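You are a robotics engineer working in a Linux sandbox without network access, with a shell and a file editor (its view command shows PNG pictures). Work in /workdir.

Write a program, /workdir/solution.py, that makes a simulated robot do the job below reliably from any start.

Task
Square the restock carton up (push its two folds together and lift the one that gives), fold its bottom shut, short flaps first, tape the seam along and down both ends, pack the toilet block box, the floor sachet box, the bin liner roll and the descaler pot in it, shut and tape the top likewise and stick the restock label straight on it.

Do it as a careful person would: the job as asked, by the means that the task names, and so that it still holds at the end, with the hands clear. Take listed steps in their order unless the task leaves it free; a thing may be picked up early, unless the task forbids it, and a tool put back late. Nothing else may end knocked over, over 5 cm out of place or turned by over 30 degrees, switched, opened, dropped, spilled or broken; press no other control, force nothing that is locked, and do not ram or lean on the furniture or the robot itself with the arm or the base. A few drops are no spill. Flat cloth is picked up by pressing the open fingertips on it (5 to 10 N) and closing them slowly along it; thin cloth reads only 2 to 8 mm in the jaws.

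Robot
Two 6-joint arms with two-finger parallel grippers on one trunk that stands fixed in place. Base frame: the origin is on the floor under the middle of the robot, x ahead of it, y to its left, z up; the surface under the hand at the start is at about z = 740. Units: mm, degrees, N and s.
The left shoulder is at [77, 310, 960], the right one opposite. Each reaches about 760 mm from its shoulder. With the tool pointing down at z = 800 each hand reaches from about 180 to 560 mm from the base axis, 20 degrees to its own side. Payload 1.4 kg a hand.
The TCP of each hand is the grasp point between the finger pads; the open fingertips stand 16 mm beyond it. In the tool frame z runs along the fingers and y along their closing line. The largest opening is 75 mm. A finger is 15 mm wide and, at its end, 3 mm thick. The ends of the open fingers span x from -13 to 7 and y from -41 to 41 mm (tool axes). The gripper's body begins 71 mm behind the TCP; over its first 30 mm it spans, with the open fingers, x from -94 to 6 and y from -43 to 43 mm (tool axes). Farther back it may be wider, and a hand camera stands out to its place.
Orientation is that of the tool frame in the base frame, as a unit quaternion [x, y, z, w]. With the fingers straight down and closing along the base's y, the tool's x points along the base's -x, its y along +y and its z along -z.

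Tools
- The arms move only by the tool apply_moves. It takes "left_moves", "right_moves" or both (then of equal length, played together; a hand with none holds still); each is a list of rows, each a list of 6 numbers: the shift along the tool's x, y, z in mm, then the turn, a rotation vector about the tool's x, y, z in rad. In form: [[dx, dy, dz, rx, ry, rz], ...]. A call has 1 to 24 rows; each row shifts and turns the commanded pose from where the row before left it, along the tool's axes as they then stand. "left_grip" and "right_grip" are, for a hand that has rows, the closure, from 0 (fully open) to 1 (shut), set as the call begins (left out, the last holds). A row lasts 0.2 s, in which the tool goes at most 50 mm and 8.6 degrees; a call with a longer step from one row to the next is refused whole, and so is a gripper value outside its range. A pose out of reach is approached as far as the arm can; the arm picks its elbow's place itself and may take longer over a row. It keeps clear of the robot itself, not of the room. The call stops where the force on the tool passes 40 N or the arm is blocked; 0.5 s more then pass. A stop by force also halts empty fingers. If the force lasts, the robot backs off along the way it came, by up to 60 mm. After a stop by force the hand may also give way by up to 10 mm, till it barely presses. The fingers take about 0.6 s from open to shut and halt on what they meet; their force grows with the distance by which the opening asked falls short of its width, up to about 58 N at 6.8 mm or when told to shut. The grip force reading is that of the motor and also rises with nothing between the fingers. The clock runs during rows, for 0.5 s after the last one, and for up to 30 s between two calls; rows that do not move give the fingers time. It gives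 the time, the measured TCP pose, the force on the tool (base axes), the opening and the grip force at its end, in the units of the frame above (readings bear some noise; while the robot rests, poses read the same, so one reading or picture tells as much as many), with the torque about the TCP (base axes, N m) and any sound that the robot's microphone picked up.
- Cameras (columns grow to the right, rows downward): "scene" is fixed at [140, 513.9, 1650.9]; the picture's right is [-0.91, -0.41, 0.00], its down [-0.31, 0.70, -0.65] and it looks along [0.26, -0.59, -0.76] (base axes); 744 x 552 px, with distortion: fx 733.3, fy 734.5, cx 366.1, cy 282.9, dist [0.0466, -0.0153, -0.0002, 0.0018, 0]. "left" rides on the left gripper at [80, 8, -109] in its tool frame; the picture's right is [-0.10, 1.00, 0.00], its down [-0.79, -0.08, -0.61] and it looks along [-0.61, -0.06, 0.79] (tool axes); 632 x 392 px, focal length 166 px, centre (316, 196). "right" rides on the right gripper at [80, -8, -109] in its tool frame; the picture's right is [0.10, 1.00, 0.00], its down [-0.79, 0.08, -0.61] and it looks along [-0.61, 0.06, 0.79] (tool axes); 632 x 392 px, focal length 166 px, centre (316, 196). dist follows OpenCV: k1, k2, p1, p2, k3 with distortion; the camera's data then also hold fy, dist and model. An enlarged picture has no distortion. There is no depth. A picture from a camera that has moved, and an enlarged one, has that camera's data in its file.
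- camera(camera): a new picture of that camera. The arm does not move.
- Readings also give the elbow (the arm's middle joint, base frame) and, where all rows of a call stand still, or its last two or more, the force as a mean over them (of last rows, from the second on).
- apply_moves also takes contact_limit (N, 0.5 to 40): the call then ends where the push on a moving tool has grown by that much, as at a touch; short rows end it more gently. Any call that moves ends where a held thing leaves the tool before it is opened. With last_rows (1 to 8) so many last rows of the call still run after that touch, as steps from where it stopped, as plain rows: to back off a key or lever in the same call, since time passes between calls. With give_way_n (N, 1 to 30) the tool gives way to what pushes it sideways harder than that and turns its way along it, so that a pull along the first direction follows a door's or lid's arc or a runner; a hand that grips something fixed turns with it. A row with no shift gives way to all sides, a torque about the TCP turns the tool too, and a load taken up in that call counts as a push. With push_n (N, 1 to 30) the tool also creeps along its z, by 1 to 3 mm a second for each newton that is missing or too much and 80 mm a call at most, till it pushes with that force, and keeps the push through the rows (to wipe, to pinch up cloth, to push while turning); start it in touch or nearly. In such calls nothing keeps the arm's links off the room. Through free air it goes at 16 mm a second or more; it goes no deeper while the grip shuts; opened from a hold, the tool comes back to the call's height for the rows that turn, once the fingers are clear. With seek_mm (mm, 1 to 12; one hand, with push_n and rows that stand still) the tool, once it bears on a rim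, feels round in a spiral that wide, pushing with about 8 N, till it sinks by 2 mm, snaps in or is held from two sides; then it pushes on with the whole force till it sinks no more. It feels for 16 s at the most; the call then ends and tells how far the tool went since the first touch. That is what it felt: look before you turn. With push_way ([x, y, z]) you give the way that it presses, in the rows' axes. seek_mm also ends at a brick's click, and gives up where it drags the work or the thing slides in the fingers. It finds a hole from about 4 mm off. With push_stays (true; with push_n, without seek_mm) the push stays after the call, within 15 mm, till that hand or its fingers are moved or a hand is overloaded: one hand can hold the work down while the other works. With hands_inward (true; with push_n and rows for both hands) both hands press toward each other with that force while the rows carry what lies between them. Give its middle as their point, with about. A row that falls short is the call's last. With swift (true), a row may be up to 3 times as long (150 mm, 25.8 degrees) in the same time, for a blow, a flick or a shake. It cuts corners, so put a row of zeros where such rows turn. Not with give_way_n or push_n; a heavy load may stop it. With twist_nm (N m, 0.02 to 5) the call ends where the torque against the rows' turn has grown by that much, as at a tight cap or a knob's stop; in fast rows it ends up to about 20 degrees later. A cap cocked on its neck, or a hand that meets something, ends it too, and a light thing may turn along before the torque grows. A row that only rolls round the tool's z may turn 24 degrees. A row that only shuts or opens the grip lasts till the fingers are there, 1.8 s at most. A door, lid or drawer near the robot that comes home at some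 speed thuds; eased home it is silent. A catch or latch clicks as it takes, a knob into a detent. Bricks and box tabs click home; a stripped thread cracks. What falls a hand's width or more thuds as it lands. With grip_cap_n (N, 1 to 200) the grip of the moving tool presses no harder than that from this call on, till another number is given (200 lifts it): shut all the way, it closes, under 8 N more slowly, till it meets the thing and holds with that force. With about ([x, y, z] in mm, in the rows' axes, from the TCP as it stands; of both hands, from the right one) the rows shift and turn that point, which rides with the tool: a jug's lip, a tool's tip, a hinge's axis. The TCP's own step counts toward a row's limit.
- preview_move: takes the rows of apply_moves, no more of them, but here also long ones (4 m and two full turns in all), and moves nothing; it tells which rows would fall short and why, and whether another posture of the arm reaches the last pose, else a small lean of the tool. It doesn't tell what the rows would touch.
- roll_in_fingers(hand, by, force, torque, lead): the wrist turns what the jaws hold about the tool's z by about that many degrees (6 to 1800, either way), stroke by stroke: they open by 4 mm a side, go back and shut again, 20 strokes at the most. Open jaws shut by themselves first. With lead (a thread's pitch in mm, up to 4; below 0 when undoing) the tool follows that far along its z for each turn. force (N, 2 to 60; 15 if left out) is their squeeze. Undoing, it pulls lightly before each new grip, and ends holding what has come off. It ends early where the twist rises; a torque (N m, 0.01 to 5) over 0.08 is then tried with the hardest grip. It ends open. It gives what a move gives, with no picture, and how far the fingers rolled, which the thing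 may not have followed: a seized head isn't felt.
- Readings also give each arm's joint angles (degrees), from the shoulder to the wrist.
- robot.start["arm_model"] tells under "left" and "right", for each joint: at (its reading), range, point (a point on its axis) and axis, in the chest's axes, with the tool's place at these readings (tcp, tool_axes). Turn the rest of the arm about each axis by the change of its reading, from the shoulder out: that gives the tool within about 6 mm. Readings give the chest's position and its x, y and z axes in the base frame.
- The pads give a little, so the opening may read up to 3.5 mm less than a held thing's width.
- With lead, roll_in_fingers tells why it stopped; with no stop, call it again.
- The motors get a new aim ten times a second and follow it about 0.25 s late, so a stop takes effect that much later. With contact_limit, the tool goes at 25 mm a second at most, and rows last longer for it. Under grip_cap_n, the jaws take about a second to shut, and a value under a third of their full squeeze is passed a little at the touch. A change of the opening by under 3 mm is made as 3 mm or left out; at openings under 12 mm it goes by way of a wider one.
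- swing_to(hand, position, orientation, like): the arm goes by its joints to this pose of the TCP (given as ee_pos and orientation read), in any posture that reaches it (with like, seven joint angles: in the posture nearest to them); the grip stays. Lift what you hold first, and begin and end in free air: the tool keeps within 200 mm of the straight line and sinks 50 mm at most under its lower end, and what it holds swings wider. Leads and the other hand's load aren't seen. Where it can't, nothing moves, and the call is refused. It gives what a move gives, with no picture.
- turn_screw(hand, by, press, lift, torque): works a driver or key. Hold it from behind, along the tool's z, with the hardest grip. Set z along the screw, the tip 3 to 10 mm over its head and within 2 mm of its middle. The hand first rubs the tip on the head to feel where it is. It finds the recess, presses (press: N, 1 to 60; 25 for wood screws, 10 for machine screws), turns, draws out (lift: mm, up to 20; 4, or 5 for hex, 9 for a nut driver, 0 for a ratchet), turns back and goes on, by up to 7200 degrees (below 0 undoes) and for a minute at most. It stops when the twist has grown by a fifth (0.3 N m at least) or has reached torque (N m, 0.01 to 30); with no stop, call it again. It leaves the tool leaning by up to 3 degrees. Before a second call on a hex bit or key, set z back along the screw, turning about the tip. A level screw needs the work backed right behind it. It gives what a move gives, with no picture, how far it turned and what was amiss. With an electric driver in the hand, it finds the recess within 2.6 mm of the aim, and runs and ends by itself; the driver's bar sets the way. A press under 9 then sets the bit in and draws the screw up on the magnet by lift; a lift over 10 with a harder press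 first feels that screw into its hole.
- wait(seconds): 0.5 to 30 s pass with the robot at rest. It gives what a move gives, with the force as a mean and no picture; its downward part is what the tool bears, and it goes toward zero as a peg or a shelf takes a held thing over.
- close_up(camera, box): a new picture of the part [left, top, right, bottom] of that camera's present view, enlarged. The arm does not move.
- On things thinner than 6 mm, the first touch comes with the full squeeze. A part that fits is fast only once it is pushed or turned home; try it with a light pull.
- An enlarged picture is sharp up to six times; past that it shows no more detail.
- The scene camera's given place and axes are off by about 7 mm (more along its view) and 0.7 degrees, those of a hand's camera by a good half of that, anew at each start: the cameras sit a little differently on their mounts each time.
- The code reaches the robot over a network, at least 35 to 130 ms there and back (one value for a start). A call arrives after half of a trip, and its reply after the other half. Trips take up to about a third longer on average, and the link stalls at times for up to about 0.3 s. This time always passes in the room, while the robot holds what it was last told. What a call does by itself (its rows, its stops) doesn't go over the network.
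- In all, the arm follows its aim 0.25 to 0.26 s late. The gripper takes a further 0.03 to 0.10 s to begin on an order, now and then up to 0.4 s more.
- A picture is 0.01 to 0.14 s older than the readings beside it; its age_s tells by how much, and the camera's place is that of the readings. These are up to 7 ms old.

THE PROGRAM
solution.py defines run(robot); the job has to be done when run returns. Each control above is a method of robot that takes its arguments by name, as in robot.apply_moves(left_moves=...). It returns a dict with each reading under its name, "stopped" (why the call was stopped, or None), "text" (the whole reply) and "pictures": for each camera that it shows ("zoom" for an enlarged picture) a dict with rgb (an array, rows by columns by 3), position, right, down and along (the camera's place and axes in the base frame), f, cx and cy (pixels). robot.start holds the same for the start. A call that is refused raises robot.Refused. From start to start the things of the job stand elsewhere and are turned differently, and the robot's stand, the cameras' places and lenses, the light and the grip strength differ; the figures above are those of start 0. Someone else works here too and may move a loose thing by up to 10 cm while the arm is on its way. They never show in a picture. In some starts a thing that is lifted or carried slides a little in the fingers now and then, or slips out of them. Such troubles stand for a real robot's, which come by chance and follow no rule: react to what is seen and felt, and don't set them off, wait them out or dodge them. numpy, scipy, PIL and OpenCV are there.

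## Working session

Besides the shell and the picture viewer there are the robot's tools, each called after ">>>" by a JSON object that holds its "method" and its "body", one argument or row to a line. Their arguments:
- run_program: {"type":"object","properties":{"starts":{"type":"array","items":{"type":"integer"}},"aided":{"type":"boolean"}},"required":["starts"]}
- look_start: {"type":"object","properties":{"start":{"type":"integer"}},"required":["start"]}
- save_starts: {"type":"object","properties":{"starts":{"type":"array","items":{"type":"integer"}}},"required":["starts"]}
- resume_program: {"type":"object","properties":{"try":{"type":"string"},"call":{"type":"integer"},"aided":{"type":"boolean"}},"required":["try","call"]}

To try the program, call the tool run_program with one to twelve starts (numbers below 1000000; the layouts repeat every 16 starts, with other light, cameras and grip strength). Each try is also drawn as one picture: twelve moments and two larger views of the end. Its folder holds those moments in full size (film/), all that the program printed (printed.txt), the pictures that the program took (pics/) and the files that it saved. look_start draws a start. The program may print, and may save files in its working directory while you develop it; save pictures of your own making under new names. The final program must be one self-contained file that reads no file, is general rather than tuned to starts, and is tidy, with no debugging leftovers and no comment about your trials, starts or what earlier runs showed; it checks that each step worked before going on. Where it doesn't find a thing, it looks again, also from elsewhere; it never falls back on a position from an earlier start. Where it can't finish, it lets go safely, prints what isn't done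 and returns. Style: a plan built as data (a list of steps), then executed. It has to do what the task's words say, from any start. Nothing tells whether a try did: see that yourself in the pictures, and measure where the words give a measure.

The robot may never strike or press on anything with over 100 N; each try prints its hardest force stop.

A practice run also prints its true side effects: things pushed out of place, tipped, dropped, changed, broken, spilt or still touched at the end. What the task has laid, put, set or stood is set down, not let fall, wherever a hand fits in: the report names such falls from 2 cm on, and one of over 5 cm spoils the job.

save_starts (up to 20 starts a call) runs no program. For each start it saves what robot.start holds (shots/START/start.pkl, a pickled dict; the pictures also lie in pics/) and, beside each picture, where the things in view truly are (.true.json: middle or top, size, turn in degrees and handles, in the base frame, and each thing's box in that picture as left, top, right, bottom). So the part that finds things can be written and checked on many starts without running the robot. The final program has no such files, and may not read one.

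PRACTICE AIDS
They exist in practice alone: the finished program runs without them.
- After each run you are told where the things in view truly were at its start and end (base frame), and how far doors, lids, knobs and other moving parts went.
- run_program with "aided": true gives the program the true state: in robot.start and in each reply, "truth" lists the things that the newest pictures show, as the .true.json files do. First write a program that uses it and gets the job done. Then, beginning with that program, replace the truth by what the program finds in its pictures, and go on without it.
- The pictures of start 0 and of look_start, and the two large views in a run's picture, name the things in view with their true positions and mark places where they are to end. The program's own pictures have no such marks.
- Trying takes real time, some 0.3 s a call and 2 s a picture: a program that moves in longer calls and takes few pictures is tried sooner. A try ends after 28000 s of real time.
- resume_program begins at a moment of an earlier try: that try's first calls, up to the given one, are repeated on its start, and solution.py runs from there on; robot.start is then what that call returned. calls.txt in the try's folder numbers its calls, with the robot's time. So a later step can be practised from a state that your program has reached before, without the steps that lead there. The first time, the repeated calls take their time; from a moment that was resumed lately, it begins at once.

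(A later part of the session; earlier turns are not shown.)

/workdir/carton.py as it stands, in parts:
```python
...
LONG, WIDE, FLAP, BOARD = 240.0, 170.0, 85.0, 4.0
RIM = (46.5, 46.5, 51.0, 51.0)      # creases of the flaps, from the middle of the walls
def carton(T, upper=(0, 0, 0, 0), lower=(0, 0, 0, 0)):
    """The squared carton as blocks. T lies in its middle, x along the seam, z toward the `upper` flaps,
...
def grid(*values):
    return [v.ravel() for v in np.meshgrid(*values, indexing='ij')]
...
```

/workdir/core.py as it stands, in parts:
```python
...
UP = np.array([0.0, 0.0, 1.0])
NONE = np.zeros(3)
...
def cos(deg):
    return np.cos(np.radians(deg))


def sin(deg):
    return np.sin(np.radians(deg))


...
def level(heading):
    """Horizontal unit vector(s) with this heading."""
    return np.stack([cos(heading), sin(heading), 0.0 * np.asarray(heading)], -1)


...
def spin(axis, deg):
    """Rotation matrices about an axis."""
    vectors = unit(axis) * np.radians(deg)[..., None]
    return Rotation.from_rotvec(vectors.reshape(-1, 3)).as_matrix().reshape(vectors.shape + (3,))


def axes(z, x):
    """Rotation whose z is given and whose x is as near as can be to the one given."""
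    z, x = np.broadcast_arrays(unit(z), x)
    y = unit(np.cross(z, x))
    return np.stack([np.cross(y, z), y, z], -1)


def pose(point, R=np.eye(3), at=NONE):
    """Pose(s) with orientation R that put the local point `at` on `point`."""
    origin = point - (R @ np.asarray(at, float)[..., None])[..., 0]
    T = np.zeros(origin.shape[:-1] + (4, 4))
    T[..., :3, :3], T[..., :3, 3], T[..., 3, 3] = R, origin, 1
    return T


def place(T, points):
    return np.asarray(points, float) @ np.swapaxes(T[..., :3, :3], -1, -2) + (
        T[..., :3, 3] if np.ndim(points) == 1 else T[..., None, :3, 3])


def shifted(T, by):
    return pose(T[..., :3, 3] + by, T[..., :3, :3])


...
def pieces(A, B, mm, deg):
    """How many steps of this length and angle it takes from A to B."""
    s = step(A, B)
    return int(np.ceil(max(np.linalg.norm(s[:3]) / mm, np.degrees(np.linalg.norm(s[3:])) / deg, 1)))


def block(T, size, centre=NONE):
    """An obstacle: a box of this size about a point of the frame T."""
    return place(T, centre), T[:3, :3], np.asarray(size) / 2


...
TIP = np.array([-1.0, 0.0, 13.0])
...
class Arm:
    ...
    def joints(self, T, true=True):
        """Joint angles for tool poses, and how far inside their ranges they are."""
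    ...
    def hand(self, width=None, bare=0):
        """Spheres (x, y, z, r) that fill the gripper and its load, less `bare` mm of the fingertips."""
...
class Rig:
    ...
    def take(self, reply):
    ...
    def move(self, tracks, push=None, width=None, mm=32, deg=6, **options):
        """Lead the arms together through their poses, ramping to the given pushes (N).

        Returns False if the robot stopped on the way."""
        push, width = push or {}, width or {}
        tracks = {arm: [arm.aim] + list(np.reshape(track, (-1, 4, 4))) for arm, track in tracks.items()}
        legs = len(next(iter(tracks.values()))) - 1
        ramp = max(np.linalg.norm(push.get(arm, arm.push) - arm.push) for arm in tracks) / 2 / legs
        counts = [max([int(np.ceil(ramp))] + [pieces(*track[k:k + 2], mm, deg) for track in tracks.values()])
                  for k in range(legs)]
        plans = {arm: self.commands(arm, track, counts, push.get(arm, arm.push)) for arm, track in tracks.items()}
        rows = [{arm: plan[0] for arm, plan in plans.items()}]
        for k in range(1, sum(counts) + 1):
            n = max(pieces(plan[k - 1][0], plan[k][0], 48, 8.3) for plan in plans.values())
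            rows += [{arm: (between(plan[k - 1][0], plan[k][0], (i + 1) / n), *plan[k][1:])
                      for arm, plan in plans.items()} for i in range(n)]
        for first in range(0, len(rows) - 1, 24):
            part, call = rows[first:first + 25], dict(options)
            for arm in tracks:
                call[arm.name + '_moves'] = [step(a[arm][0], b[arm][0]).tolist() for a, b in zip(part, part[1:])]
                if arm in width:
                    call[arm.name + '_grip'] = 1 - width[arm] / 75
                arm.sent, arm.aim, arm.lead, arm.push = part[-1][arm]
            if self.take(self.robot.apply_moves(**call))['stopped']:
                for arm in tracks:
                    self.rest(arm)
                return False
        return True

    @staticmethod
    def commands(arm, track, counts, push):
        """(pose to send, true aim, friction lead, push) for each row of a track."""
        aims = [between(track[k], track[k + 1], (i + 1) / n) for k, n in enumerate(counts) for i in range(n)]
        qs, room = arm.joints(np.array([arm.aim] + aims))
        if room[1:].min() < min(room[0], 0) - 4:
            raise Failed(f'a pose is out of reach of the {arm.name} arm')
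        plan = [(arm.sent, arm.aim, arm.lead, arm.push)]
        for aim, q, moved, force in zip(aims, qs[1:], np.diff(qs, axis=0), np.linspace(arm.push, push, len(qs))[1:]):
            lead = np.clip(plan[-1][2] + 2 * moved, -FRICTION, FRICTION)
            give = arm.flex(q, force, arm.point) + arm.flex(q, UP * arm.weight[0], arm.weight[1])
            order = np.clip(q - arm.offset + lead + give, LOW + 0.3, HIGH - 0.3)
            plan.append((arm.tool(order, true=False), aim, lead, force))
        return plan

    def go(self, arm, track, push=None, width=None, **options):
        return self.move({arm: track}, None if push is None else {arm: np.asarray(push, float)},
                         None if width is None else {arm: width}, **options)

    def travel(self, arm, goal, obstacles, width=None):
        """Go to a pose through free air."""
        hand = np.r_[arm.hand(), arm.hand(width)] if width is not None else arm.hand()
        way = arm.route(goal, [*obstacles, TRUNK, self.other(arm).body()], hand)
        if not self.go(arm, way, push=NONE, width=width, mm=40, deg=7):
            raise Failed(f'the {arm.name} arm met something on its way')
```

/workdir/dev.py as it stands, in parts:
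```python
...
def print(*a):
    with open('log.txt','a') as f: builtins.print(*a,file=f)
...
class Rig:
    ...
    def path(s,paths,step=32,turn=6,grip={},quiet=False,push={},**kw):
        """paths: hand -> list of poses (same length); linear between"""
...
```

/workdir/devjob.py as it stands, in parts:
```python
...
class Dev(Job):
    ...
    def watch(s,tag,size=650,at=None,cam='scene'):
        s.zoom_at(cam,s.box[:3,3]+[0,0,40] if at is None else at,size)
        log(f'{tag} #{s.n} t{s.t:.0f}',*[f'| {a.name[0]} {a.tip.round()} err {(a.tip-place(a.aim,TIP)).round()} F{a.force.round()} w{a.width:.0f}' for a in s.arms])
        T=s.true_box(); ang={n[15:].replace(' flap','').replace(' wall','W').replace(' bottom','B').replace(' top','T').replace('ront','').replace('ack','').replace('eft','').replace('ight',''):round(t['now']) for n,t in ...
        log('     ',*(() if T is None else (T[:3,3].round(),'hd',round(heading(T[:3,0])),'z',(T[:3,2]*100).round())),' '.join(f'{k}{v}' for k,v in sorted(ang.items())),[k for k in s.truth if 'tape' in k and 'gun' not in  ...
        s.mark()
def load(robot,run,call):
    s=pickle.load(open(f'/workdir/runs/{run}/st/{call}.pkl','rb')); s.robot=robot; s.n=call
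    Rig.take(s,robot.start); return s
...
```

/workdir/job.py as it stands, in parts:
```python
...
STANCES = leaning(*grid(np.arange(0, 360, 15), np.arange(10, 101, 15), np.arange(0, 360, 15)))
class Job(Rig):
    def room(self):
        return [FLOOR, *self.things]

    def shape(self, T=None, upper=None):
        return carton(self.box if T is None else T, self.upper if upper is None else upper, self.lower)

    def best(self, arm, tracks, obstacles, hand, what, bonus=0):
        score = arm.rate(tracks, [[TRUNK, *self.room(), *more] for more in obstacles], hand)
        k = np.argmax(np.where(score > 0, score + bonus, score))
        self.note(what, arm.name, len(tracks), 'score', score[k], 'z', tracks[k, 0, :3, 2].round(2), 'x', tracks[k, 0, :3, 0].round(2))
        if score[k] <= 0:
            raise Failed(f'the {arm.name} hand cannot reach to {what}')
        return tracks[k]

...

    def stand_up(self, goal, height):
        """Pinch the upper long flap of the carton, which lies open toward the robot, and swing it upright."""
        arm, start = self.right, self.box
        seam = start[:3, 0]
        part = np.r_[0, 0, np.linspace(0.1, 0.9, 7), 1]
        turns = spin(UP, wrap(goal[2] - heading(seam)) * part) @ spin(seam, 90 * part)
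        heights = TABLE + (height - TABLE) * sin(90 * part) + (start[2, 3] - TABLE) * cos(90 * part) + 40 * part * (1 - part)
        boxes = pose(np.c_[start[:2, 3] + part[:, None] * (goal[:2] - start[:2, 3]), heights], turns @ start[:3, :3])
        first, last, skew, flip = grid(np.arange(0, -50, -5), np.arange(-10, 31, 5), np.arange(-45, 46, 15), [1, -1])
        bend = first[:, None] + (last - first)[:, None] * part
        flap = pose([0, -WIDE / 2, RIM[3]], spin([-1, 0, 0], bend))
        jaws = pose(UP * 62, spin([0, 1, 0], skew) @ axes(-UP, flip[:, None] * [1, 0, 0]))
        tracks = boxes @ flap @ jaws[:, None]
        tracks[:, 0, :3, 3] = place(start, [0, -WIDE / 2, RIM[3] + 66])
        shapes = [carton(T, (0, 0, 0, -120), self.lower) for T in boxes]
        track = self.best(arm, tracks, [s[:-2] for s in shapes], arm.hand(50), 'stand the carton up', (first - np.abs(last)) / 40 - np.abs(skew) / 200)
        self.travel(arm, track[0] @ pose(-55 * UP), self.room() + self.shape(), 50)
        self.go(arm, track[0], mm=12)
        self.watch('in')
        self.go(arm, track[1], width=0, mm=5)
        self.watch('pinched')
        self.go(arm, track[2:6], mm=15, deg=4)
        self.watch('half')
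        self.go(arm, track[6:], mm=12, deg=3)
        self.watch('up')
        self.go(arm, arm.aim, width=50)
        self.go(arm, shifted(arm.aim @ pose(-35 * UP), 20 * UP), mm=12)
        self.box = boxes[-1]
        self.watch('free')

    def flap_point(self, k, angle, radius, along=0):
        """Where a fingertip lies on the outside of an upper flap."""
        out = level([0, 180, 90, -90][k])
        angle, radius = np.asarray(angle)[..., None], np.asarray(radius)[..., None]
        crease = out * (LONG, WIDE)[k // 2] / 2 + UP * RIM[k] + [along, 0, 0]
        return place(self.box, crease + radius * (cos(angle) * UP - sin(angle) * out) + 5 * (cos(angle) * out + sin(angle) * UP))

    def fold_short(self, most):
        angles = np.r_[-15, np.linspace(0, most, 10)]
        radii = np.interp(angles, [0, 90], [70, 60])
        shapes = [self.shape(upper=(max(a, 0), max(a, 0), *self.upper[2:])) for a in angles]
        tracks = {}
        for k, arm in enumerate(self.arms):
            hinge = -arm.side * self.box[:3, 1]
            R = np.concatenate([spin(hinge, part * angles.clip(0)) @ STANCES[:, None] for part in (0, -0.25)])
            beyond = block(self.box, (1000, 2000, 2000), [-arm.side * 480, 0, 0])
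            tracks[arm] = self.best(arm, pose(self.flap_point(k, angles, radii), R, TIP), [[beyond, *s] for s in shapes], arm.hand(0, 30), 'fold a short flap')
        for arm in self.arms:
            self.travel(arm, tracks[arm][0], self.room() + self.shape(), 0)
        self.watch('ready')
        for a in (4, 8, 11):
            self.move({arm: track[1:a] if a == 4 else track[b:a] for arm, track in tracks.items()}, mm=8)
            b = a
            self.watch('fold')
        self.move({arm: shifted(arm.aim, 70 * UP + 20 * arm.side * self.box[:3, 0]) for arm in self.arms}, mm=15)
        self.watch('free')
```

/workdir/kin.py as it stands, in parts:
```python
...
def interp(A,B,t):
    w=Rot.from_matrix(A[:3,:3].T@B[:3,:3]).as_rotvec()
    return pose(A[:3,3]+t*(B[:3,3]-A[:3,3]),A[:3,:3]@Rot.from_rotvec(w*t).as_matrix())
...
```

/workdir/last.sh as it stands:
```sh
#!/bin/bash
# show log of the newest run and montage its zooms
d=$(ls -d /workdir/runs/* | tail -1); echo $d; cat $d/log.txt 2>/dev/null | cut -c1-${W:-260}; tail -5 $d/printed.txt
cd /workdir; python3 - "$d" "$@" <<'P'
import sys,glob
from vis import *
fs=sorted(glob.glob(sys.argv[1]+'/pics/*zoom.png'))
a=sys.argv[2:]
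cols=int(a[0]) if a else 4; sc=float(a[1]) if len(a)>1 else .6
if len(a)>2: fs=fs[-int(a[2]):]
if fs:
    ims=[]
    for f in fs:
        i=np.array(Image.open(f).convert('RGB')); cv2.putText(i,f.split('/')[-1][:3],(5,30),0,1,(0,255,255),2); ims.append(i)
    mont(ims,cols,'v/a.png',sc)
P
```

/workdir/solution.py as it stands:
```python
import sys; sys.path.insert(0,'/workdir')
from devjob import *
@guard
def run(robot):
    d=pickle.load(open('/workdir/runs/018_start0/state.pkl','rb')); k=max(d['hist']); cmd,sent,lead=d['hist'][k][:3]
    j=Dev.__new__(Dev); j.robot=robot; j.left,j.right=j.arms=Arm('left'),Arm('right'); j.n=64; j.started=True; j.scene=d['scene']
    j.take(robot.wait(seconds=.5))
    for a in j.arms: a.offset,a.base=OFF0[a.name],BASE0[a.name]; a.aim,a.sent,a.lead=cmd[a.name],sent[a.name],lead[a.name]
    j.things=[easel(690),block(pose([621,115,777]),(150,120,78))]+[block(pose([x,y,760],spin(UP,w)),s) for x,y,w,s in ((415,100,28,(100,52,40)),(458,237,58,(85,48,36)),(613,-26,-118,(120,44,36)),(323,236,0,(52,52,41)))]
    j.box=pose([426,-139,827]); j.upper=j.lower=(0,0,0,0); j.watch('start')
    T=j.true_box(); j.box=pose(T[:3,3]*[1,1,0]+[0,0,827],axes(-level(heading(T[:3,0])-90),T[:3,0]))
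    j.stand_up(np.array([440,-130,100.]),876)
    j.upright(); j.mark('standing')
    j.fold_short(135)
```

>>> {"method": "resume_program", "body": {
  "try": "018_start0",
  "call": 64,
  "aided": true
}}

```text
start 0: the program ran to its end; ended at 126 s after 15 calls; force stops 0; side effects: restock carton back bottom is still touched; picture: runs/026_start0/film.png
truly, at the start (base frame, mm): restock carton middle [420.0, -135.0, 742.0], turned -90.0 degrees; toilet block box middle [415.0, 100.0, 760.0], turned 28.0 degrees; restock carton inside top [375.0, -135.0, 828.0], turned -90.0 degrees; floor sachet box middle [458.0, 237.0, 758.0], turned 58.0 degrees; bin liner roll middle [613.0, -26.0, 758.0], turned -118.0 degrees; descaler pot middle [323.0, 236.0, 760.0], turned -176.0 degrees; restock label middle [595.0, 115.0, 815.0], turned -90.0 degrees; restock carton back bottom flap middle [326.0, -305.0, 752.0], turned to 0.0 degrees (shut 90.0, open 0.0); red tape gun middle [449.0, -571.0, 769.0], turned 10.0 degrees; restock carton back wall middle [420.0, -305.0, 752.0], turned to 178.0 degrees (shut 90.0, open 0.0); restock carton back top flap middle [514.0, -305.0, 752.0], turned to 0.0 degrees (shut 90.0, open 0.0); restock carton front bottom flap middle [326.0, -135.0, 742.0], turned to 0.0 degrees (shut 90.0, open 0.0)
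truly, at the end (base frame, mm): restock carton middle [421.0, -107.0, 834.0], turned -87.0 degrees; toilet block box middle [415.0, 101.0, 760.0], turned 28.0 degrees; restock carton inside top [449.0, -106.0, 927.0], turned -87.0 degrees; floor sachet box middle [458.0, 237.0, 758.0], turned 58.0 degrees; bin liner roll middle [619.0, -28.0, 758.0], turned -112.0 degrees; descaler pot middle [323.0, 236.0, 760.0], turned -176.0 degrees; restock label middle [595.0, 115.0, 815.0], turned -90.0 degrees; restock carton back bottom flap middle [475.0, -146.0, 1021.0], turned to -2.4 degrees (shut 90.0, open 0.0); restock carton back wall middle [541.0, -142.0, 955.0], turned to 104.2 degrees (shut 90.0, open 0.0); restock carton right bottom flap middle [423.0, -250.0, 956.0], turned to -0.5 degrees (shut 90.0, open 0.0); restock carton left bottom flap middle [409.0, -7.0, 957.0], turned to 0.0 degrees (shut 90.0, open 0.0); restock carton right wall middle [488.0, -246.0, 894.0], turned to 75.8 degrees (shut 90.0, open 0.0); restock carton front bottom flap middle [354.0, -111.0, 899.0], turned to 0.6 degrees (shut 90.0, open 0.0); restock carton left wall middle [474.0, -3.0, 895.0], turned to 75.8 degrees (shut 90.0, open 0.0); restock carton back top flap middle [608.0, -138.0, 889.0], turned to 0.0 degrees (shut 90.0, open 0.0); restock carton right top flap middle [552.0, -241.0, 831.0], turned to 1.2 degrees (shut 90.0, open 0.0)
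truly, parts that move: restock carton back bottom flap turns from 90 (shut) to 0 (open) degrees: 0 at the start, -27.7 to 12.6 on the way, -2.4 at the end; restock carton back wall turns from 90 (shut) to 0 (open) degrees: 178 at the start, 101.4 to 178 on the way, 104.2 at the end; restock carton back top flap turns from 90 (shut) to 0 (open) degrees: 0 at the start, 0 to 0 on the way, 0 at the end; restock carton front bottom flap turns from 90 (shut) to 0 (open) degrees: 0 at the start, 0 to 0.6 on the way, 0.6 at the end; restock carton right wall turns from 90 (shut) to 0 (open) degrees: 78.6 at the start, 47.3 to 78.6 on the way, 75.8 at the end; restock carton right bottom flap turns from 90 (shut) to 0 (open) degrees: 0 at the start, -0.5 to 0 on the way, -0.5 at the end; restock carton right top flap turns from 90 (shut) to 0 (open) degrees: -0 at the start, -0 to 1.3 on the way, 1.2 at the end; restock carton left bottom flap turns from 90 (shut) to 0 (open) degrees: 0 at the start, 0 to 0 on the way, 0 at the end
```

```bash
cd /workdir; ./last.sh 4 .55
```

```text
/workdir/runs/026_start0
start #66 t106 | l [348. 201. 952.] err [-1.  1. -0.] F[ 2. -1. -1.] w0 | r [ 421. -339.  958.] err [-1. -1. -0.] F[-3.  1. -1.] w40
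      [ 426. -159.  828.] hd 90 z [100.   0.   2.] bB0 bT0 bW101 fB0 lB0 lW79 rB0 rT0 rW79 
   stand the carton up right 1260 score 1.86 z [ 0.7  0.1 -0.7] x [ 0.  -1.  -0.1]
in #70 t115 | l [348. 202. 952.] err [-2.  1. -0.] F[ 2. -2. -0.] w0 | r [ 318. -165.  901.] err [-1. -2. -2.] F[-0.  2.  1.] w50
      [ 426. -158.  827.] hd 90 z [100.   1.   0.] bB0 bT0 bW101 fB0 lB0 lT0 lW79 rB0 rT0 rW79 
pinched #72 t118 | l [348. 202. 952.] err [-2.  1. -0.] F[ 1. -0.  0.] w0 | r [ 343. -167.  953.] err [ 2. -1.  7.] F[-1. -2. -4.] w3
      [ 429. -138.  835.] hd 78 z [ 96. -16. -24.] bB-28 bT0 bW133 fB1 lB0 lW47 rB0 rT1 rW47 
half #74 t120 | l [348. 202. 952.] err [-2.  1. -0.] F[ 2. -1.  0.] w0 | r [ 427. -153. 1039.] err [-2.  0. -5.] F[-6. -3. -5.] w3
      [ 457. -137.  891.] hd 84 z [ 81.  -4. -59.] bB-18 bT0 bW114 fB1 lB0 lW66 rB0 rT1 rW66 
up #76 t123 | l [348. 202. 952.] err [-2.  1. -0.] F[ 1. -0.  0.] w0 | r [ 540. -124. 1028.] err [35.  1. 57.] F[ 1. -1.  7.] w3
      [ 530. -122.  895.] hd 89 z [ 46.   1. -89.] bB13 bT0 bW103 fB1 lB0 lW77 rB0 rT1 rW77 
free #79 t126 | l [348. 202. 952.] err [-2.  1. -0.] F[ 2. -0.  0.] w0 | r [ 488. -132. 1020.] err [-2. -2. -3.] F[-0. -1. -3.] w50
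      [ 483. -127.  895.] hd 89 z [ 73.   3. -68.] bB-2 bT0 bW104 fB1 lB0 lW76 rB0 rT1 rW76 
== mark 79 standing
   fold a short flap left 8064 score -0.09 z [ 0.5 -0.5 -0.8] x [-0.5  0.5 -0.6]
Traceback (most recent call last):
  File "/workdir/devjob.py", line 63, in run
    try: f(robot)
         ~^^^^^^^
  File "solution.py", line 14, in run
    j.fold_short(135)
    ~~~~~~~~~~~~^^^^^
  File "/workdir/job.py", line 101, in fold_short
    tracks[arm] = self.best(arm, pose(self.flap_point(k, angles, radii), R, TIP), [[beyond, *s] for s in shapes], arm.hand(0, 30), 'fold a short flap')
                  ~~~~~~~~~^^^^^^^^^^^^^^^^^^^^^^^^^^^^^^^^^^^^^^^^^^^^^^^^^^^^^^^^^^^^^^^^^^^^^^^^^^^^^^^^^^^^^^^^^^^^^^^^^^^^^^^^^^^^^^^^^^^^^^^^^^^^
  File "/workdir/job.py", line 18, in best
    raise Failed(f'the {arm.name} hand cannot reach to {what}')
core.Failed: the left hand cannot reach to fold a short flap
```

View /workdir/v/a.png

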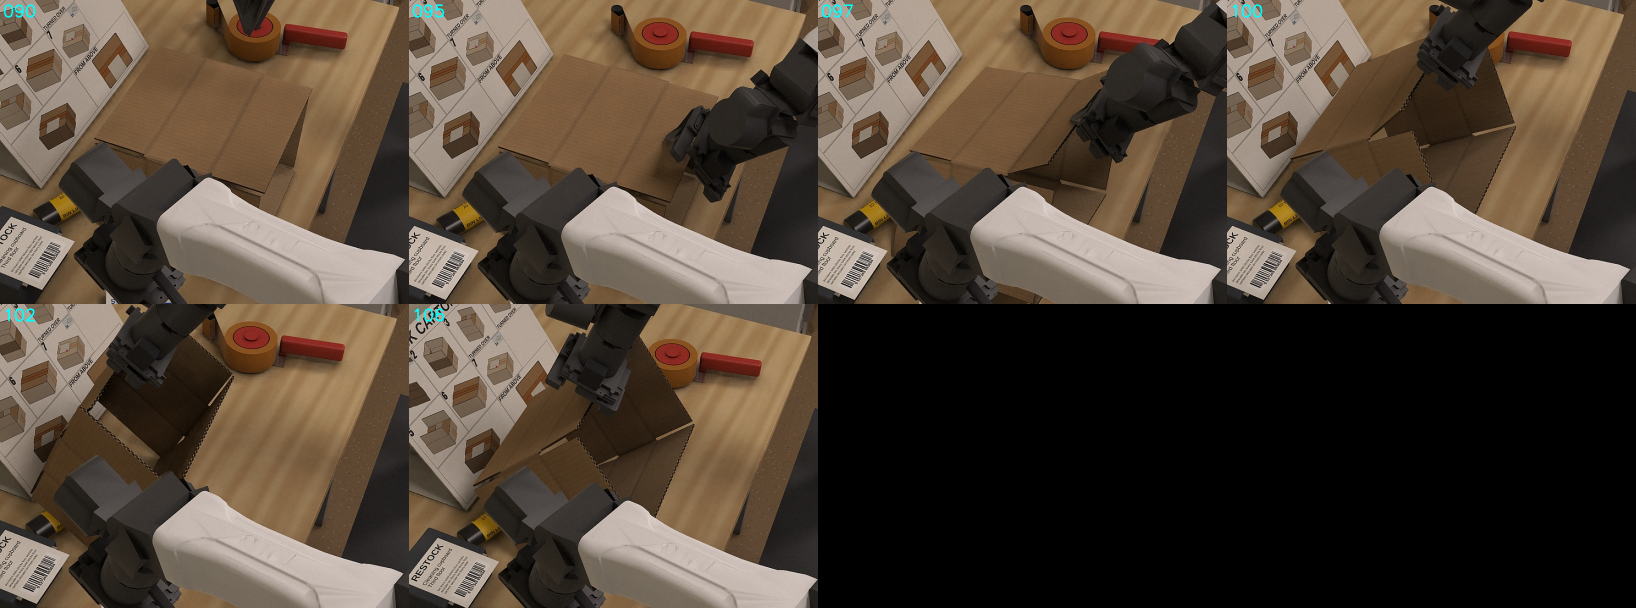

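```bash
cd /workdir; python3 - <<'E'
s=open('job.py').read()
a=s.index("    def stand_up"); b=s.index("    def flap_point")
new='''    def stand_up(self, goal, height):
        """Tip the carton, which lies open toward the robot, upright by its upper long flap."""
        arm, start = self.right, self.box
        edge = np.array([0, WIDE / 2 + 2, TABLE - height])
        here, there = pose(place(start, edge), start[:3, :3]), pose([*goal[:2], height], spin(UP, goal[2]))
        there = pose(place(there, edge), there[:3, :3] @ spin([1, 0, 0], -90))
        tip = 45
        angles = np.r_[0, 0, 15, 30, tip, tip, tip, tip, 60, 70, 80, 90]
        pivots = np.array([here] * 5 + [shifted(here, 22 * UP), shifted(there, 22 * UP)] + [there] * 5)
        boxes = pivots @ pose(NONE, spin([1, 0, 0], angles), edge)
        last, skew, flip = grid(np.arange(0, 31, 5), np.arange(-45, 46, 15), [1, -1])
        bend = (angles - tip).clip(None, 0) + last[:, None] * (angles - tip).clip(0) / (90 - tip)
        jaws = spin([-1, 0, 0], bend) @ (spin([0, 1, 0], skew) @ axes(-UP, flip[:, None] * [1, 0, 0]))[:, None]
        tracks = boxes @ pose([0, -WIDE / 2, RIM[3]] + 62 * spin([-1, 0, 0], bend.clip(0))[..., 2], jaws)
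        tracks[:, 0] = tracks[:, 0] @ pose(-50 * UP)
        shapes = [carton(T, lower=self.lower) for T in boxes]
        track = self.best(arm, tracks, [s[:-2] for s in shapes], arm.hand(50), 'stand the carton up', -last / 30 - np.abs(skew) / 200)
        self.travel(arm, track[0], self.room() + self.shape(), 60)
        self.go(arm, track[1], mm=12)
        self.go(arm, track[2:5], mm=10)
        self.watch('tipped')
        self.go(arm, arm.aim, width=0)
        self.watch('pinched')
        self.go(arm, track[5:8], mm=15, deg=4)
        self.watch('carried')
        self.go(arm, track[8:], mm=10, deg=3)
        self.watch('up')
        self.go(arm, arm.aim, width=50)
        self.go(arm, shifted(arm.aim @ pose(-35 * UP), 20 * UP), mm=12)
        self.box = boxes[-1]
        self.watch('free')

'''
s=s[:a]+new+s[b:]
open('job.py','w').write(s)
E
python3 - <<'E'
import sys; sys.path.insert(0,'/workdir')
from job import *
np.set_printoptions(precision=1,suppress=True)
T=pose([426,-159,827],axes(-level(0),level(90))); print(T, place(T,[0,87,-136]), place(T,[0,-85,51]))
E
```

```text
[[  -0.    0.   -1.  426.]
 [   1.    0.   -0. -159.]
 [   0.   -1.   -0.  827.]
 [   0.    0.    0.    1.]] [ 562. -159.  740.] [ 375. -159.  912.]
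```

>>> {"method": "resume_program", "body": {
  "try": "018_start0",
  "call": 64,
  "aided": true
}}

```text
start 0: the program ran to its end; ended at 150 s after 27 calls; force stops 0; side effects: restock carton left bottom is still touched; restock carton right bottom is still touched; picture: runs/027_start0/film.png
truly, at the start (base frame, mm): restock carton middle [420.0, -135.0, 742.0], turned -90.0 degrees; toilet block box middle [415.0, 100.0, 760.0], turned 28.0 degrees; restock carton inside top [375.0, -135.0, 828.0], turned -90.0 degrees; floor sachet box middle [458.0, 237.0, 758.0], turned 58.0 degrees; bin liner roll middle [613.0, -26.0, 758.0], turned -118.0 degrees; descaler pot middle [323.0, 236.0, 760.0], turned -176.0 degrees; restock label middle [595.0, 115.0, 815.0], turned -90.0 degrees; restock carton back bottom flap middle [326.0, -305.0, 752.0], turned to 0.0 degrees (shut 90.0, open 0.0); red tape gun middle [449.0, -571.0, 769.0], turned 10.0 degrees; restock carton back wall middle [420.0, -305.0, 752.0], turned to 178.0 degrees (shut 90.0, open 0.0); restock carton back top flap middle [514.0, -305.0, 752.0], turned to 0.0 degrees (shut 90.0, open 0.0); restock carton front bottom flap middle [326.0, -135.0, 742.0], turned to 0.0 degrees (shut 90.0, open 0.0)
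truly, at the end (base frame, mm): restock carton middle [338.0, -120.0, 876.0], turned -75.0 degrees; toilet block box middle [415.0, 100.0, 760.0], turned 28.0 degrees; restock carton inside top [421.0, -97.0, 921.0], turned -75.0 degrees; floor sachet box middle [458.0, 237.0, 758.0], turned 58.0 degrees; bin liner roll middle [615.0, -26.0, 758.0], turned -116.0 degrees; descaler pot middle [323.0, 236.0, 760.0], turned -176.0 degrees; restock label middle [595.0, 115.0, 815.0], turned -90.0 degrees; restock carton left bottom flap middle [393.0, -6.0, 966.0], turned to 3.2 degrees (shut 90.0, open 0.0); restock carton right bottom flap middle [456.0, -239.0, 966.0], turned to 0.3 degrees (shut 90.0, open 0.0); restock carton left wall middle [393.0, -4.0, 876.0], turned to 73.1 degrees (shut 90.0, open 0.0); restock carton right wall middle [456.0, -239.0, 876.0], turned to 73.1 degrees (shut 90.0, open 0.0); restock carton front bottom flap middle [338.0, -120.0, 970.0], turned to 0.1 degrees (shut 90.0, open 0.0); restock carton back bottom flap middle [506.0, -125.0, 970.0], turned to 6.7 degrees (shut 90.0, open 0.0); restock carton left top flap middle [393.0, -3.0, 786.0], turned to -1.2 degrees (shut 90.0, open 0.0); restock carton back wall middle [511.0, -124.0, 876.0], turned to 106.9 degrees (shut 90.0, open 0.0); restock carton right top flap middle [455.0, -240.0, 786.0], turned to -1.5 degrees (shut 90.0, open 0.0)
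truly, parts that move: restock carton back bottom flap turns from 90 (shut) to 0 (open) degrees: 0 at the start, -2.8 to 22.5 on the way, 6.7 at the end; restock carton back wall turns from 90 (shut) to 0 (open) degrees: 178 at the start, 96.7 to 178 on the way, 106.9 at the end; restock carton back top flap turns from 90 (shut) to 0 (open) degrees: 0 at the start, -0.3 to 0 on the way, -0.3 at the end; restock carton front bottom flap turns from 90 (shut) to 0 (open) degrees: 0 at the start, 0 to 0.1 on the way, 0.1 at the end; restock carton right wall turns from 90 (shut) to 0 (open) degrees: 78.6 at the start, 73.1 to 83.3 on the way, 73.1 at the end; restock carton right bottom flap turns from 90 (shut) to 0 (open) degrees: 0 at the start, -0.4 to 1.4 on the way, 0.3 at the end; restock carton right top flap turns from 90 (shut) to 0 (open) degrees: -0 at the start, -1.9 to -0 on the way, -1.5 at the end; restock carton left bottom flap turns from 90 (shut) to 0 (open) degrees: 0 at the start, 0 to 3.2 on the way, 3.2 at the end
```

```bash
cd /workdir; ./last.sh 4 .55
```

```text
/workdir/runs/027_start0
start #66 t106 | l [348. 201. 952.] err [-1.  1. -0.] F[ 2. -1. -1.] w0 | r [ 421. -339.  958.] err [-1. -1. -0.] F[-3.  1. -1.] w40
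      [ 426. -159.  828.] hd 90 z [100.   0.   2.] bB0 bT0 bW101 fB0 lB0 lW79 rB0 rT0 rW79 
   stand the carton up right 98 score 1.86 z [ 0.7  0.1 -0.7] x [ 0.  -1.  -0.1]
tipped #71 t120 | l [348. 202. 952.] err [-2.  1. -0.] F[ 1. -0.  0.] w0 | r [ 515. -172. 1023.] err [-2. -0. -5.] F[-4. -1. -3.] w60
      [ 516. -161.  890.] hd 86 z [ 81.  -2. -59.] bB0 bT0 bW104 fB0 lB0 lW76 rB0 rT0 rW76 
pinched #73 t121 | l [348. 202. 952.] err [-2.  1. -0.] F[ 2. -1.  1.] w0 | r [ 515. -172. 1023.] err [-2. -1. -5.] F[-4. -1.  0.] w3
      [ 526. -161.  895.] hd 85 z [ 75.  -2. -67.] bB-3 bT0 bW103 fB0 lB0 lW77 rB0 rT0 rW77 
carried #75 t125 | l [348. 202. 952.] err [-2.  1. -0.] F[ 1. -1.  1.] w0 | r [ 307. -151. 1027.] err [-3.  1. -1.] F[4. 0. 3.] w3
      [ 314. -145.  899.] hd 95 z [ 73.   7. -68.] bB-1 bT0 bW102 fB0 lB0 lW78 rB0 rT0 rW78 
up #77 t131 | l [348. 202. 952.] err [-2.  2. -0.] F[ 0. -1. -0.] w0 | r [ 500. -113.  975.] err [-3.  5.  4.] F[-6. -4. -1.] w3
      [ 432. -121.  879.] hd 97 z [   5.   -1. -100.] bB22 bT0 bW97 fB0 lB0 lW83 rB0 rT0 rW83 
free #80 t133 | l [348. 202. 952.] err [-2.  2. -0.] F[ 1. -0.  0.] w0 | r [ 487. -119. 1020.] err [-2.  2. -3.] F[-1. -1. -2.] w50
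      [ 410. -124.  877.] hd 97 z [  -1.   -1. -100.] bB7 bT0 bW98 fB0 lB0 lT0 lW82 rB0 rW82 
== mark 80 standing
   fold a short flap left 8064 score 0.36 z [ 0.3 -0.3 -0.9] x [-0.9  0.2 -0.4]
   fold a short flap right 8064 score 0.36 z [ 0.2  0.4 -0.9] x [-0.8 -0.4 -0.4]
ready #83 t141 | l [390.  18. 989.] err [-1.  0. -1.] F[-3.  4. -2.] w0 | r [ 428. -265.  990.] err [-1.  0.  0.] F[6. 0. 2.] w0
      [ 410. -123.  876.] hd 98 z [   0.    0. -100.] bB7 bW98 fB0 lB0 lT0 lW82 rB0 rT0 rW82 
fold #85 t144 | l [399.  -2. 989.] err [ 1. 32.  6.] F[-4. 10.  3.] w0 | r [ 431. -246.  992.] err [ 10. -32.   9.] F[ 5. -9.  7.] w0
      [ 416. -122.  876.] hd 99 z [   0.    0. -100.] bB7 bW98 fB0 lB3 lT0 lW82 rB1 rT0 rW82 
fold #87 t146 | l [428.  -0. 982.] err [26. 64. 53.] F[-2. 16. 20.] w0 | r [ 461. -242.  986.] err [ 43. -58.  58.] F[ -3. -16.  21.] w0
      [ 441. -118.  874.] hd 99 z [  -2.   -0. -100.] bB7 bW98 fB0 lB3 lT0 lW82 rB1 rT0 rW82 
fold #89 t148 | l [441.  -5. 941.] err [40. 45. 56.] F[-2. 13. 18.] w0 | r [ 510. -249.  965.] err [ 91. -51.  81.] F[ -1. -11.  20.] w0
      [ 465. -127.  874.] hd 106 z [  -2.   -1. -100.] bB7 bW104 fB0 lB3 lT-3 lW76 rB1 rT-2 rW76 
free #91 t150 | l [395.   4. 951.] err [-3. 35. -4.] F[-4.  9. -2.] w0 | r [ 452. -248.  978.] err [ 31. -31.  23.] F[-3. -5.  1.] w0
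      [ 425. -122.  876.] hd 102 z [   0.    0. -100.] bB7 bW107 fB0 lB3 lT-1 lW73 rB0 rT-2 rW73 
```

```bash
cd /workdir; python3 - <<'E'
s=open('job.py').read()
a=s.index("        last, skew, flip = grid"); b=s.index("        tracks[:, 0] = tracks")
s=s[:a]+'''        skew, flip = grid(np.arange(-45, 46, 15), [1, -1])
        loose = spin([-1, 0, 0], angles - angles.clip(tip, 70))
        jaws = loose @ (spin([0, 1, 0], skew) @ axes(-UP, flip[:, None] * [1, 0, 0]))[:, None]
        tracks = boxes @ pose([0, -WIDE / 2, RIM[3] + 62], jaws)
'''+s[b:]
s=s.replace("-last / 30 - np.abs(skew) / 200","-np.abs(skew) / 200")
s=s.replace("""        self.go(arm, track[8:], mm=10, deg=3)
        self.watch('up')
        self.go(arm, arm.aim, width=50)
        self.go(arm, shifted(arm.aim @ pose(-35 * UP), 20 * UP), mm=12)
""","""        self.go(arm, track[8:10], mm=10, deg=3)
        self.go(arm, arm.aim, width=50)
        self.watch('loose')
        self.go(arm, [*track[10:], shifted(track[-1], 50 * UP)], mm=10)
""")
s=s.replace("angles = np.r_[-15, np.linspace(0, most, 10)]","angles = np.r_[-15, np.linspace(0, most, 10)]")
s=s.replace("""        self.move({arm: shifted(arm.aim, 70 * UP + 20 * arm.side * self.box[:3, 0]) for arm in self.arms}, mm=15)
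        self.watch('free')""","""        self.move({arm: track[-2:0:-2] for arm, track in tracks.items()}, mm=20)
        self.watch('free')""")
open('job.py','w').write(s)
s=open('solution.py').read()
s=s.replace("j.fold_short(135)","j.fold_short(110)")
open('solution.py','w').write(s)
E
```

```text
(no output)
```

>>> {"method": "resume_program", "body": {
  "try": "018_start0",
  "call": 64,
  "aided": true
}}

```text
start 0: the program ran to its end; ended at 150 s after 27 calls; force stops 0; side effects: none; picture: runs/028_start0/film.png
truly, at the start (base frame, mm): restock carton middle [420.0, -135.0, 742.0], turned -90.0 degrees; toilet block box middle [415.0, 100.0, 760.0], turned 28.0 degrees; restock carton inside top [375.0, -135.0, 828.0], turned -90.0 degrees; floor sachet box middle [458.0, 237.0, 758.0], turned 58.0 degrees; bin liner roll middle [613.0, -26.0, 758.0], turned -118.0 degrees; descaler pot middle [323.0, 236.0, 760.0], turned -176.0 degrees; restock label middle [595.0, 115.0, 815.0], turned -90.0 degrees; restock carton back bottom flap middle [326.0, -305.0, 752.0], turned to 0.0 degrees (shut 90.0, open 0.0); red tape gun middle [449.0, -571.0, 769.0], turned 10.0 degrees; restock carton back wall middle [420.0, -305.0, 752.0], turned to 178.0 degrees (shut 90.0, open 0.0); restock carton back top flap middle [514.0, -305.0, 752.0], turned to 0.0 degrees (shut 90.0, open 0.0); restock carton front bottom flap middle [326.0, -135.0, 742.0], turned to 0.0 degrees (shut 90.0, open 0.0)
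truly, at the end (base frame, mm): restock carton middle [342.0, -156.0, 876.0], turned -77.0 degrees; toilet block box middle [415.0, 100.0, 760.0], turned 28.0 degrees; restock carton inside top [427.0, -136.0, 921.0], turned -77.0 degrees; floor sachet box middle [458.0, 237.0, 758.0], turned 58.0 degrees; bin liner roll middle [615.0, -26.0, 758.0], turned -116.0 degrees; descaler pot middle [323.0, 236.0, 760.0], turned -176.0 degrees; restock label middle [595.0, 115.0, 815.0], turned -90.0 degrees; restock carton right bottom flap middle [452.0, -235.0, 958.0], turned to 37.4 degrees (shut 90.0, open 0.0); restock carton left bottom flap middle [404.0, -47.0, 959.0], turned to 34.3 degrees (shut 90.0, open 0.0); restock carton left wall middle [401.0, -23.0, 876.0], turned to 85.8 degrees (shut 90.0, open 0.0); restock carton right wall middle [456.0, -261.0, 876.0], turned to 85.8 degrees (shut 90.0, open 0.0); restock carton front bottom flap middle [341.0, -156.0, 970.0], turned to -1.4 degrees (shut 90.0, open 0.0); restock carton back bottom flap middle [515.0, -128.0, 970.0], turned to -1.5 degrees (shut 90.0, open 0.0); restock carton back wall middle [514.0, -128.0, 876.0], turned to 94.2 degrees (shut 90.0, open 0.0); restock carton left top flap middle [401.0, -24.0, 787.0], turned to 0.5 degrees (shut 90.0, open 0.0); restock carton right top flap middle [456.0, -261.0, 787.0], turned to -0.0 degrees (shut 90.0, open 0.0)
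truly, parts that move: restock carton back bottom flap turns from 90 (shut) to 0 (open) degrees: 0 at the start, -7.1 to 1.2 on the way, -1.5 at the end; restock carton back wall turns from 90 (shut) to 0 (open) degrees: 178 at the start, 93.3 to 178 on the way, 94.2 at the end; restock carton back top flap turns from 90 (shut) to 0 (open) degrees: 0 at the start, 0 to 0.4 on the way, 0.4 at the end; restock carton front bottom flap turns from 90 (shut) to 0 (open) degrees: 0 at the start, -5.9 to 0.1 on the way, -1.4 at the end; restock carton right wall turns from 90 (shut) to 0 (open) degrees: 78.6 at the start, 77 to 86.7 on the way, 85.8 at the end; restock carton right bottom flap turns from 90 (shut) to 0 (open) degrees: 0 at the start, 0 to 75.8 on the way, 37.4 at the end; restock carton right top flap turns from 90 (shut) to 0 (open) degrees: -0 at the start, -0 to -0 on the way, -0 at the end; restock carton left bottom flap turns from 90 (shut) to 0 (open) degrees: 0 at the start, 0 to 70.5 on the way, 34.3 at the end
```

```bash
cd /workdir; ./last.sh 4 .55 8
```

```text
/workdir/runs/028_start0
start #66 t106 | l [348. 201. 952.] err [-1.  1. -0.] F[ 2. -1. -1.] w0 | r [ 421. -339.  958.] err [-1. -1. -0.] F[-3.  1. -1.] w40
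      [ 426. -159.  828.] hd 90 z [100.   0.   2.] bB0 bT0 bW101 fB0 lB0 lW79 rB0 rT0 rW79 
   stand the carton up right 14 score 1.18 z [ 0.7  0.3 -0.7] x [ 0.2 -0.9 -0.2]
tipped #71 t120 | l [348. 202. 952.] err [-2.  1. -0.] F[ 1. -0.  0.] w0 | r [ 514. -169. 1024.] err [-2. -1. -5.] F[-5. -0. -3.] w60
      [ 516. -160.  890.] hd 87 z [ 81.  -1. -59.] bB0 bT0 bW103 fB0 lB0 lW77 rB0 rT0 rW77 
pinched #73 t122 | l [348. 202. 952.] err [-2.  1. -0.] F[ 2. -1.  0.] w0 | r [ 515. -169. 1023.] err [-1. -1. -6.] F[-2.  0.  0.] w3
      [ 526. -160.  895.] hd 85 z [ 74.  -2. -67.] bB-3 bT0 bW102 fB0 lB0 lW78 rB0 rT0 rW78 
carried #75 t126 | l [348. 202. 952.] err [-2.  1. -0.] F[ 1. -1.  1.] w0 | r [ 305. -149. 1027.] err [-4. -0. -2.] F[ 4. -1.  3.] w3
      [ 312. -147.  900.] hd 95 z [ 72.   7. -69.] bB-1 bT0 bW101 fB0 lB0 lW79 rB0 rT0 rW79 
loose #78 t130 | l [348. 202. 952.] err [-2.  2. -0.] F[ 2. -0.  0.] w0 | r [ 432. -126. 1020.] err [-1.  1. -2.] F[-3. -2. -3.] w50
      [ 389. -136.  887.] hd 96 z [ 17.   1. -99.] bB1 bT0 bW100 fB0 lB0 lW80 rB0 rT0 rW80 
free #80 t134 | l [348. 202. 952.] err [-2.  2. -0.] F[ 2. -1. -0.] w0 | r [ 532. -107. 1024.] err [ 5.  3. -3.] F[-2.  0. -0.] w49
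      [ 421. -131.  877.] hd 97 z [  -1.   -1. -100.] bB-1 bT0 bW101 fB0 lB0 lT0 lW79 rB0 rW79 
== mark 80 standing
   fold a short flap left 8064 score 0.89 z [ 0.5 -0.5 -0.8] x [-0.7  0.3 -0.6]
   fold a short flap right 8064 score 0.88 z [ 0.3  0.6 -0.8] x [-0.6 -0.5 -0.6]
ready #83 t142 | l [403.  11. 988.] err [-1. -1. -2.] F[-2.  2. -1.] w0 | r [ 440. -273.  992.] err [ 2. -1.  2.] F[-0.  1.  0.] w0
      [ 430. -132.  876.] hd 98 z [   0.    0. -100.] bB-1 bW102 fB0 lB0 lT0 lW78 rB0 rT0 rW78 
fold #85 t144 | l [414. -20. 984.] err [ 4. 14. -2.] F[-5.  8. -2.] w0 | r [ 438. -241.  989.] err [  5. -14.   3.] F[ 3. -5.  3.] w0
      [ 431. -131.  876.] hd 98 z [   0.    0. -100.] bB-1 bW103 fB0 lB12 lT0 lW77 rB12 rT0 rW77 
fold #87 t146 | l [430. -49. 966.] err [17. 20. 20.] F[0. 7. 9.] w0 | r [ 449. -212.  966.] err [ 21. -20.  20.] F[ 3. -7.  9.] w0
      [ 443. -134.  876.] hd 99 z [  -0.   -0. -100.] bB-7 bW99 fB-6 lB43 lT0 lW81 rB47 rT0 rW81 
fold #89 t148 | l [447. -67. 946.] err [33.  3. 38.] F[2. 2. 8.] w0 | r [ 457. -208.  942.] err [ 28. -16.  34.] F[-2. -5. 12.] w0
      [ 456. -140.  875.] hd 101 z [  -2.   -0. -100.] bB-5 bW93 fB-3 lB70 lT0 lW87 rB76 rT0 rW87 
free #91 t150 | l [407.  -8. 994.] err [ 1. -2.  0.] F[ 3. -4.  1.] w0 | r [ 435. -256.  993.] err [-1. -1. -1.] F[-5.  3. -3.] w0
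      [ 428. -142.  876.] hd 102 z [   0.    0. -100.] bB-2 bW94 fB-1 lB34 lT0 lW86 rB37 rT0 rW86 
```

```bash
cd /workdir; python3 - <<'E'
s=open('core.py').read()
a=s.index("        push, width = push or {}, width or {}"); b=s.index("        rows = [{arm: plan[0]")
s=s[:a]+'''        push, width = push or {}, width or {}
        tracks = {arm: np.r_[[arm.aim], np.reshape(track, (-1, 4, 4))] for arm, track in tracks.items()}
        legs = len(next(iter(tracks.values()))) - 1
        pushes = {arm: np.r_[[arm.push], push[arm]] if np.ndim(push.get(arm)) == 2
                  else np.linspace(arm.push, push.get(arm, arm.push), legs + 1) for arm in tracks}
        counts = [max(max(pieces(*tracks[arm][k:k + 2], mm, deg), int(np.ptp(pushes[arm][k:k + 2], axis=0).max() / 2))
                      for arm in tracks) for k in range(legs)]
        plans = {arm: self.commands(arm, tracks[arm], pushes[arm], counts) for arm in tracks}
'''+s[b:]
s=s.replace("def commands(arm, track, counts, push):","def commands(arm, track, pushes, counts):")
s=s.replace("""        qs, room = arm.joints(np.array([arm.aim] + aims))""","""        forces = np.concatenate([np.linspace(pushes[k], pushes[k + 1], n + 1)[1:] for k, n in enumerate(counts)])
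        qs, room = arm.joints(np.array([arm.aim] + aims))""")
s=s.replace("np.linspace(arm.push, push, len(qs))[1:]):","forces):")
open('core.py','w').write(s)
s=open('job.py').read()
a=s.index("    def flap_point")
s=s[:a]+'''    def flap_point(self, k, angle, radius, along=0):
        """Where a fingertip lies on the outside of an upper flap, and the flap's outward normal."""
        out = level([0, 180, 90, -90][k])
        angle, radius = np.asarray(angle)[..., None], np.asarray(radius)[..., None]
        crease = out * (LONG, WIDE)[k // 2] / 2 + UP * RIM[k] + [along, 0, 0]
        normal = cos(angle) * out + sin(angle) * UP
        point = crease + radius * (cos(angle) * UP - sin(angle) * out) + 5 * normal
        return place(self.box, point), normal @ self.box[:3, :3].T

    def fold_short(self, most):
        angles = np.r_[-15, np.linspace(0, most, 10)]
        radii = np.interp(angles, [0, 90], [70, 64])
        shapes = [self.shape(upper=(max(a, 0), max(a, 0), *self.upper[2:])) for a in angles]
        tracks, pushes = {}, {}
        for k, arm in enumerate(self.arms):
            hinge = -arm.side * self.box[:3, 1]
            R = np.concatenate([spin(hinge, part * angles.clip(0)) @ STANCES[:, None] for part in (0, -0.25)])
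            beyond = block(self.box, (1000, 2000, 2000), [-arm.side * 480, 0, 0])
            points, normals = self.flap_point(k, angles, radii)
            tracks[arm] = self.best(arm, pose(points, R, TIP), [[beyond, *s] for s in shapes], arm.hand(0, 30), 'fold a short flap')
            pushes[arm] = -normals * np.interp(angles, [0, 15, 135], [0, 3.5, 10])[:, None]
        for arm in self.arms:
            self.travel(arm, tracks[arm][0], self.room() + self.shape(), 0)
        self.watch('ready')
        for a, b in ((1, 4), (4, 6), (6, 8), (8, 10), (10, 11)):
            self.move({arm: track[a:b] for arm, track in tracks.items()}, {arm: f[a:b] for arm, f in pushes.items()}, mm=8)
            self.watch(f'fold {angles[b-1]}')
        self.move({arm: shifted(arm.aim, 70 * UP + 15 * arm.side * self.box[:3, 0]) for arm in self.arms}, {arm: NONE for arm in self.arms}, mm=15)
        self.watch('free')
        self.take(self.robot.wait(seconds=10))
        self.watch('free')
'''
open('job.py','w').write(s)
E
cat > solution.py <<'E'
import sys; sys.path.insert(0,'/workdir')
from devjob import *
@guard
def run(robot):
    j=load(robot,'028_start0',80); j.box[:3,3]=[430,-132,876]
    j.fold_short(135)
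E
```

```text
(no output)
```

>>> {"method": "resume_program", "body": {
  "try": "028_start0",
  "call": 80,
  "aided": true
}}

```text
start 0: the program ran to its end; ended at 163 s after 17 calls; force stops 0; side effects: none; picture: runs/029_start0/film.png
truly, at the start (base frame, mm): restock carton middle [420.0, -135.0, 742.0], turned -90.0 degrees; toilet block box middle [415.0, 100.0, 760.0], turned 28.0 degrees; restock carton inside top [375.0, -135.0, 828.0], turned -90.0 degrees; floor sachet box middle [458.0, 237.0, 758.0], turned 58.0 degrees; bin liner roll middle [613.0, -26.0, 758.0], turned -118.0 degrees; descaler pot middle [323.0, 236.0, 760.0], turned -176.0 degrees; restock label middle [595.0, 115.0, 815.0], turned -90.0 degrees; restock carton back bottom flap middle [326.0, -305.0, 752.0], turned to 0.0 degrees (shut 90.0, open 0.0); red tape gun middle [449.0, -571.0, 769.0], turned 10.0 degrees; restock carton back wall middle [420.0, -305.0, 752.0], turned to 178.0 degrees (shut 90.0, open 0.0); restock carton back top flap middle [514.0, -305.0, 752.0], turned to 0.0 degrees (shut 90.0, open 0.0); restock carton front bottom flap middle [326.0, -135.0, 742.0], turned to 0.0 degrees (shut 90.0, open 0.0)
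truly, at the end (base frame, mm): restock carton middle [334.0, -154.0, 876.0], turned -80.0 degrees; toilet block box middle [415.0, 100.0, 760.0], turned 28.0 degrees; restock carton inside top [420.0, -139.0, 921.0], turned -80.0 degrees; floor sachet box middle [458.0, 237.0, 758.0], turned 58.0 degrees; bin liner roll middle [615.0, -26.0, 758.0], turned -116.0 degrees; descaler pot middle [323.0, 236.0, 760.0], turned -176.0 degrees; restock label middle [595.0, 115.0, 815.0], turned -90.0 degrees; restock carton left bottom flap middle [405.0, -60.0, 942.0], turned to 64.8 degrees (shut 90.0, open 0.0); restock carton right bottom flap middle [435.0, -220.0, 932.0], turned to 78.9 degrees (shut 90.0, open 0.0); restock carton left wall middle [400.0, -22.0, 876.0], turned to 88.3 degrees (shut 90.0, open 0.0); restock carton right wall middle [441.0, -262.0, 876.0], turned to 88.3 degrees (shut 90.0, open 0.0); restock carton back bottom flap middle [507.0, -129.0, 970.0], turned to -1.4 degrees (shut 90.0, open 0.0); restock carton front bottom flap middle [333.0, -154.0, 970.0], turned to -1.4 degrees (shut 90.0, open 0.0); restock carton back wall middle [506.0, -129.0, 876.0], turned to 91.7 degrees (shut 90.0, open 0.0); restock carton left top flap middle [400.0, -22.0, 787.0], turned to 0.5 degrees (shut 90.0, open 0.0); restock carton right top flap middle [441.0, -262.0, 787.0], turned to -0.0 degrees (shut 90.0, open 0.0)
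truly, parts that move: restock carton back bottom flap turns from 90 (shut) to 0 (open) degrees: 0 at the start, -9.1 to 1.4 on the way, -1.4 at the end; restock carton back wall turns from 90 (shut) to 0 (open) degrees: 178 at the start, 89.6 to 178 on the way, 91.7 at the end; restock carton back top flap turns from 90 (shut) to 0 (open) degrees: 0 at the start, 0 to 0.4 on the way, 0.3 at the end; restock carton front bottom flap turns from 90 (shut) to 0 (open) degrees: 0 at the start, -6.1 to 0.1 on the way, -1.4 at the end; restock carton right wall turns from 90 (shut) to 0 (open) degrees: 78.6 at the start, 75.5 to 90.4 on the way, 88.3 at the end; restock carton right bottom flap turns from 90 (shut) to 0 (open) degrees: 0 at the start, 0 to 148.8 on the way, 78.9 at the end; restock carton right top flap turns from 90 (shut) to 0 (open) degrees: -0 at the start, -0 to -0 on the way, -0 at the end; restock carton left bottom flap turns from 90 (shut) to 0 (open) degrees: 0 at the start, 0 to 119.4 on the way, 64.8 at the end
```

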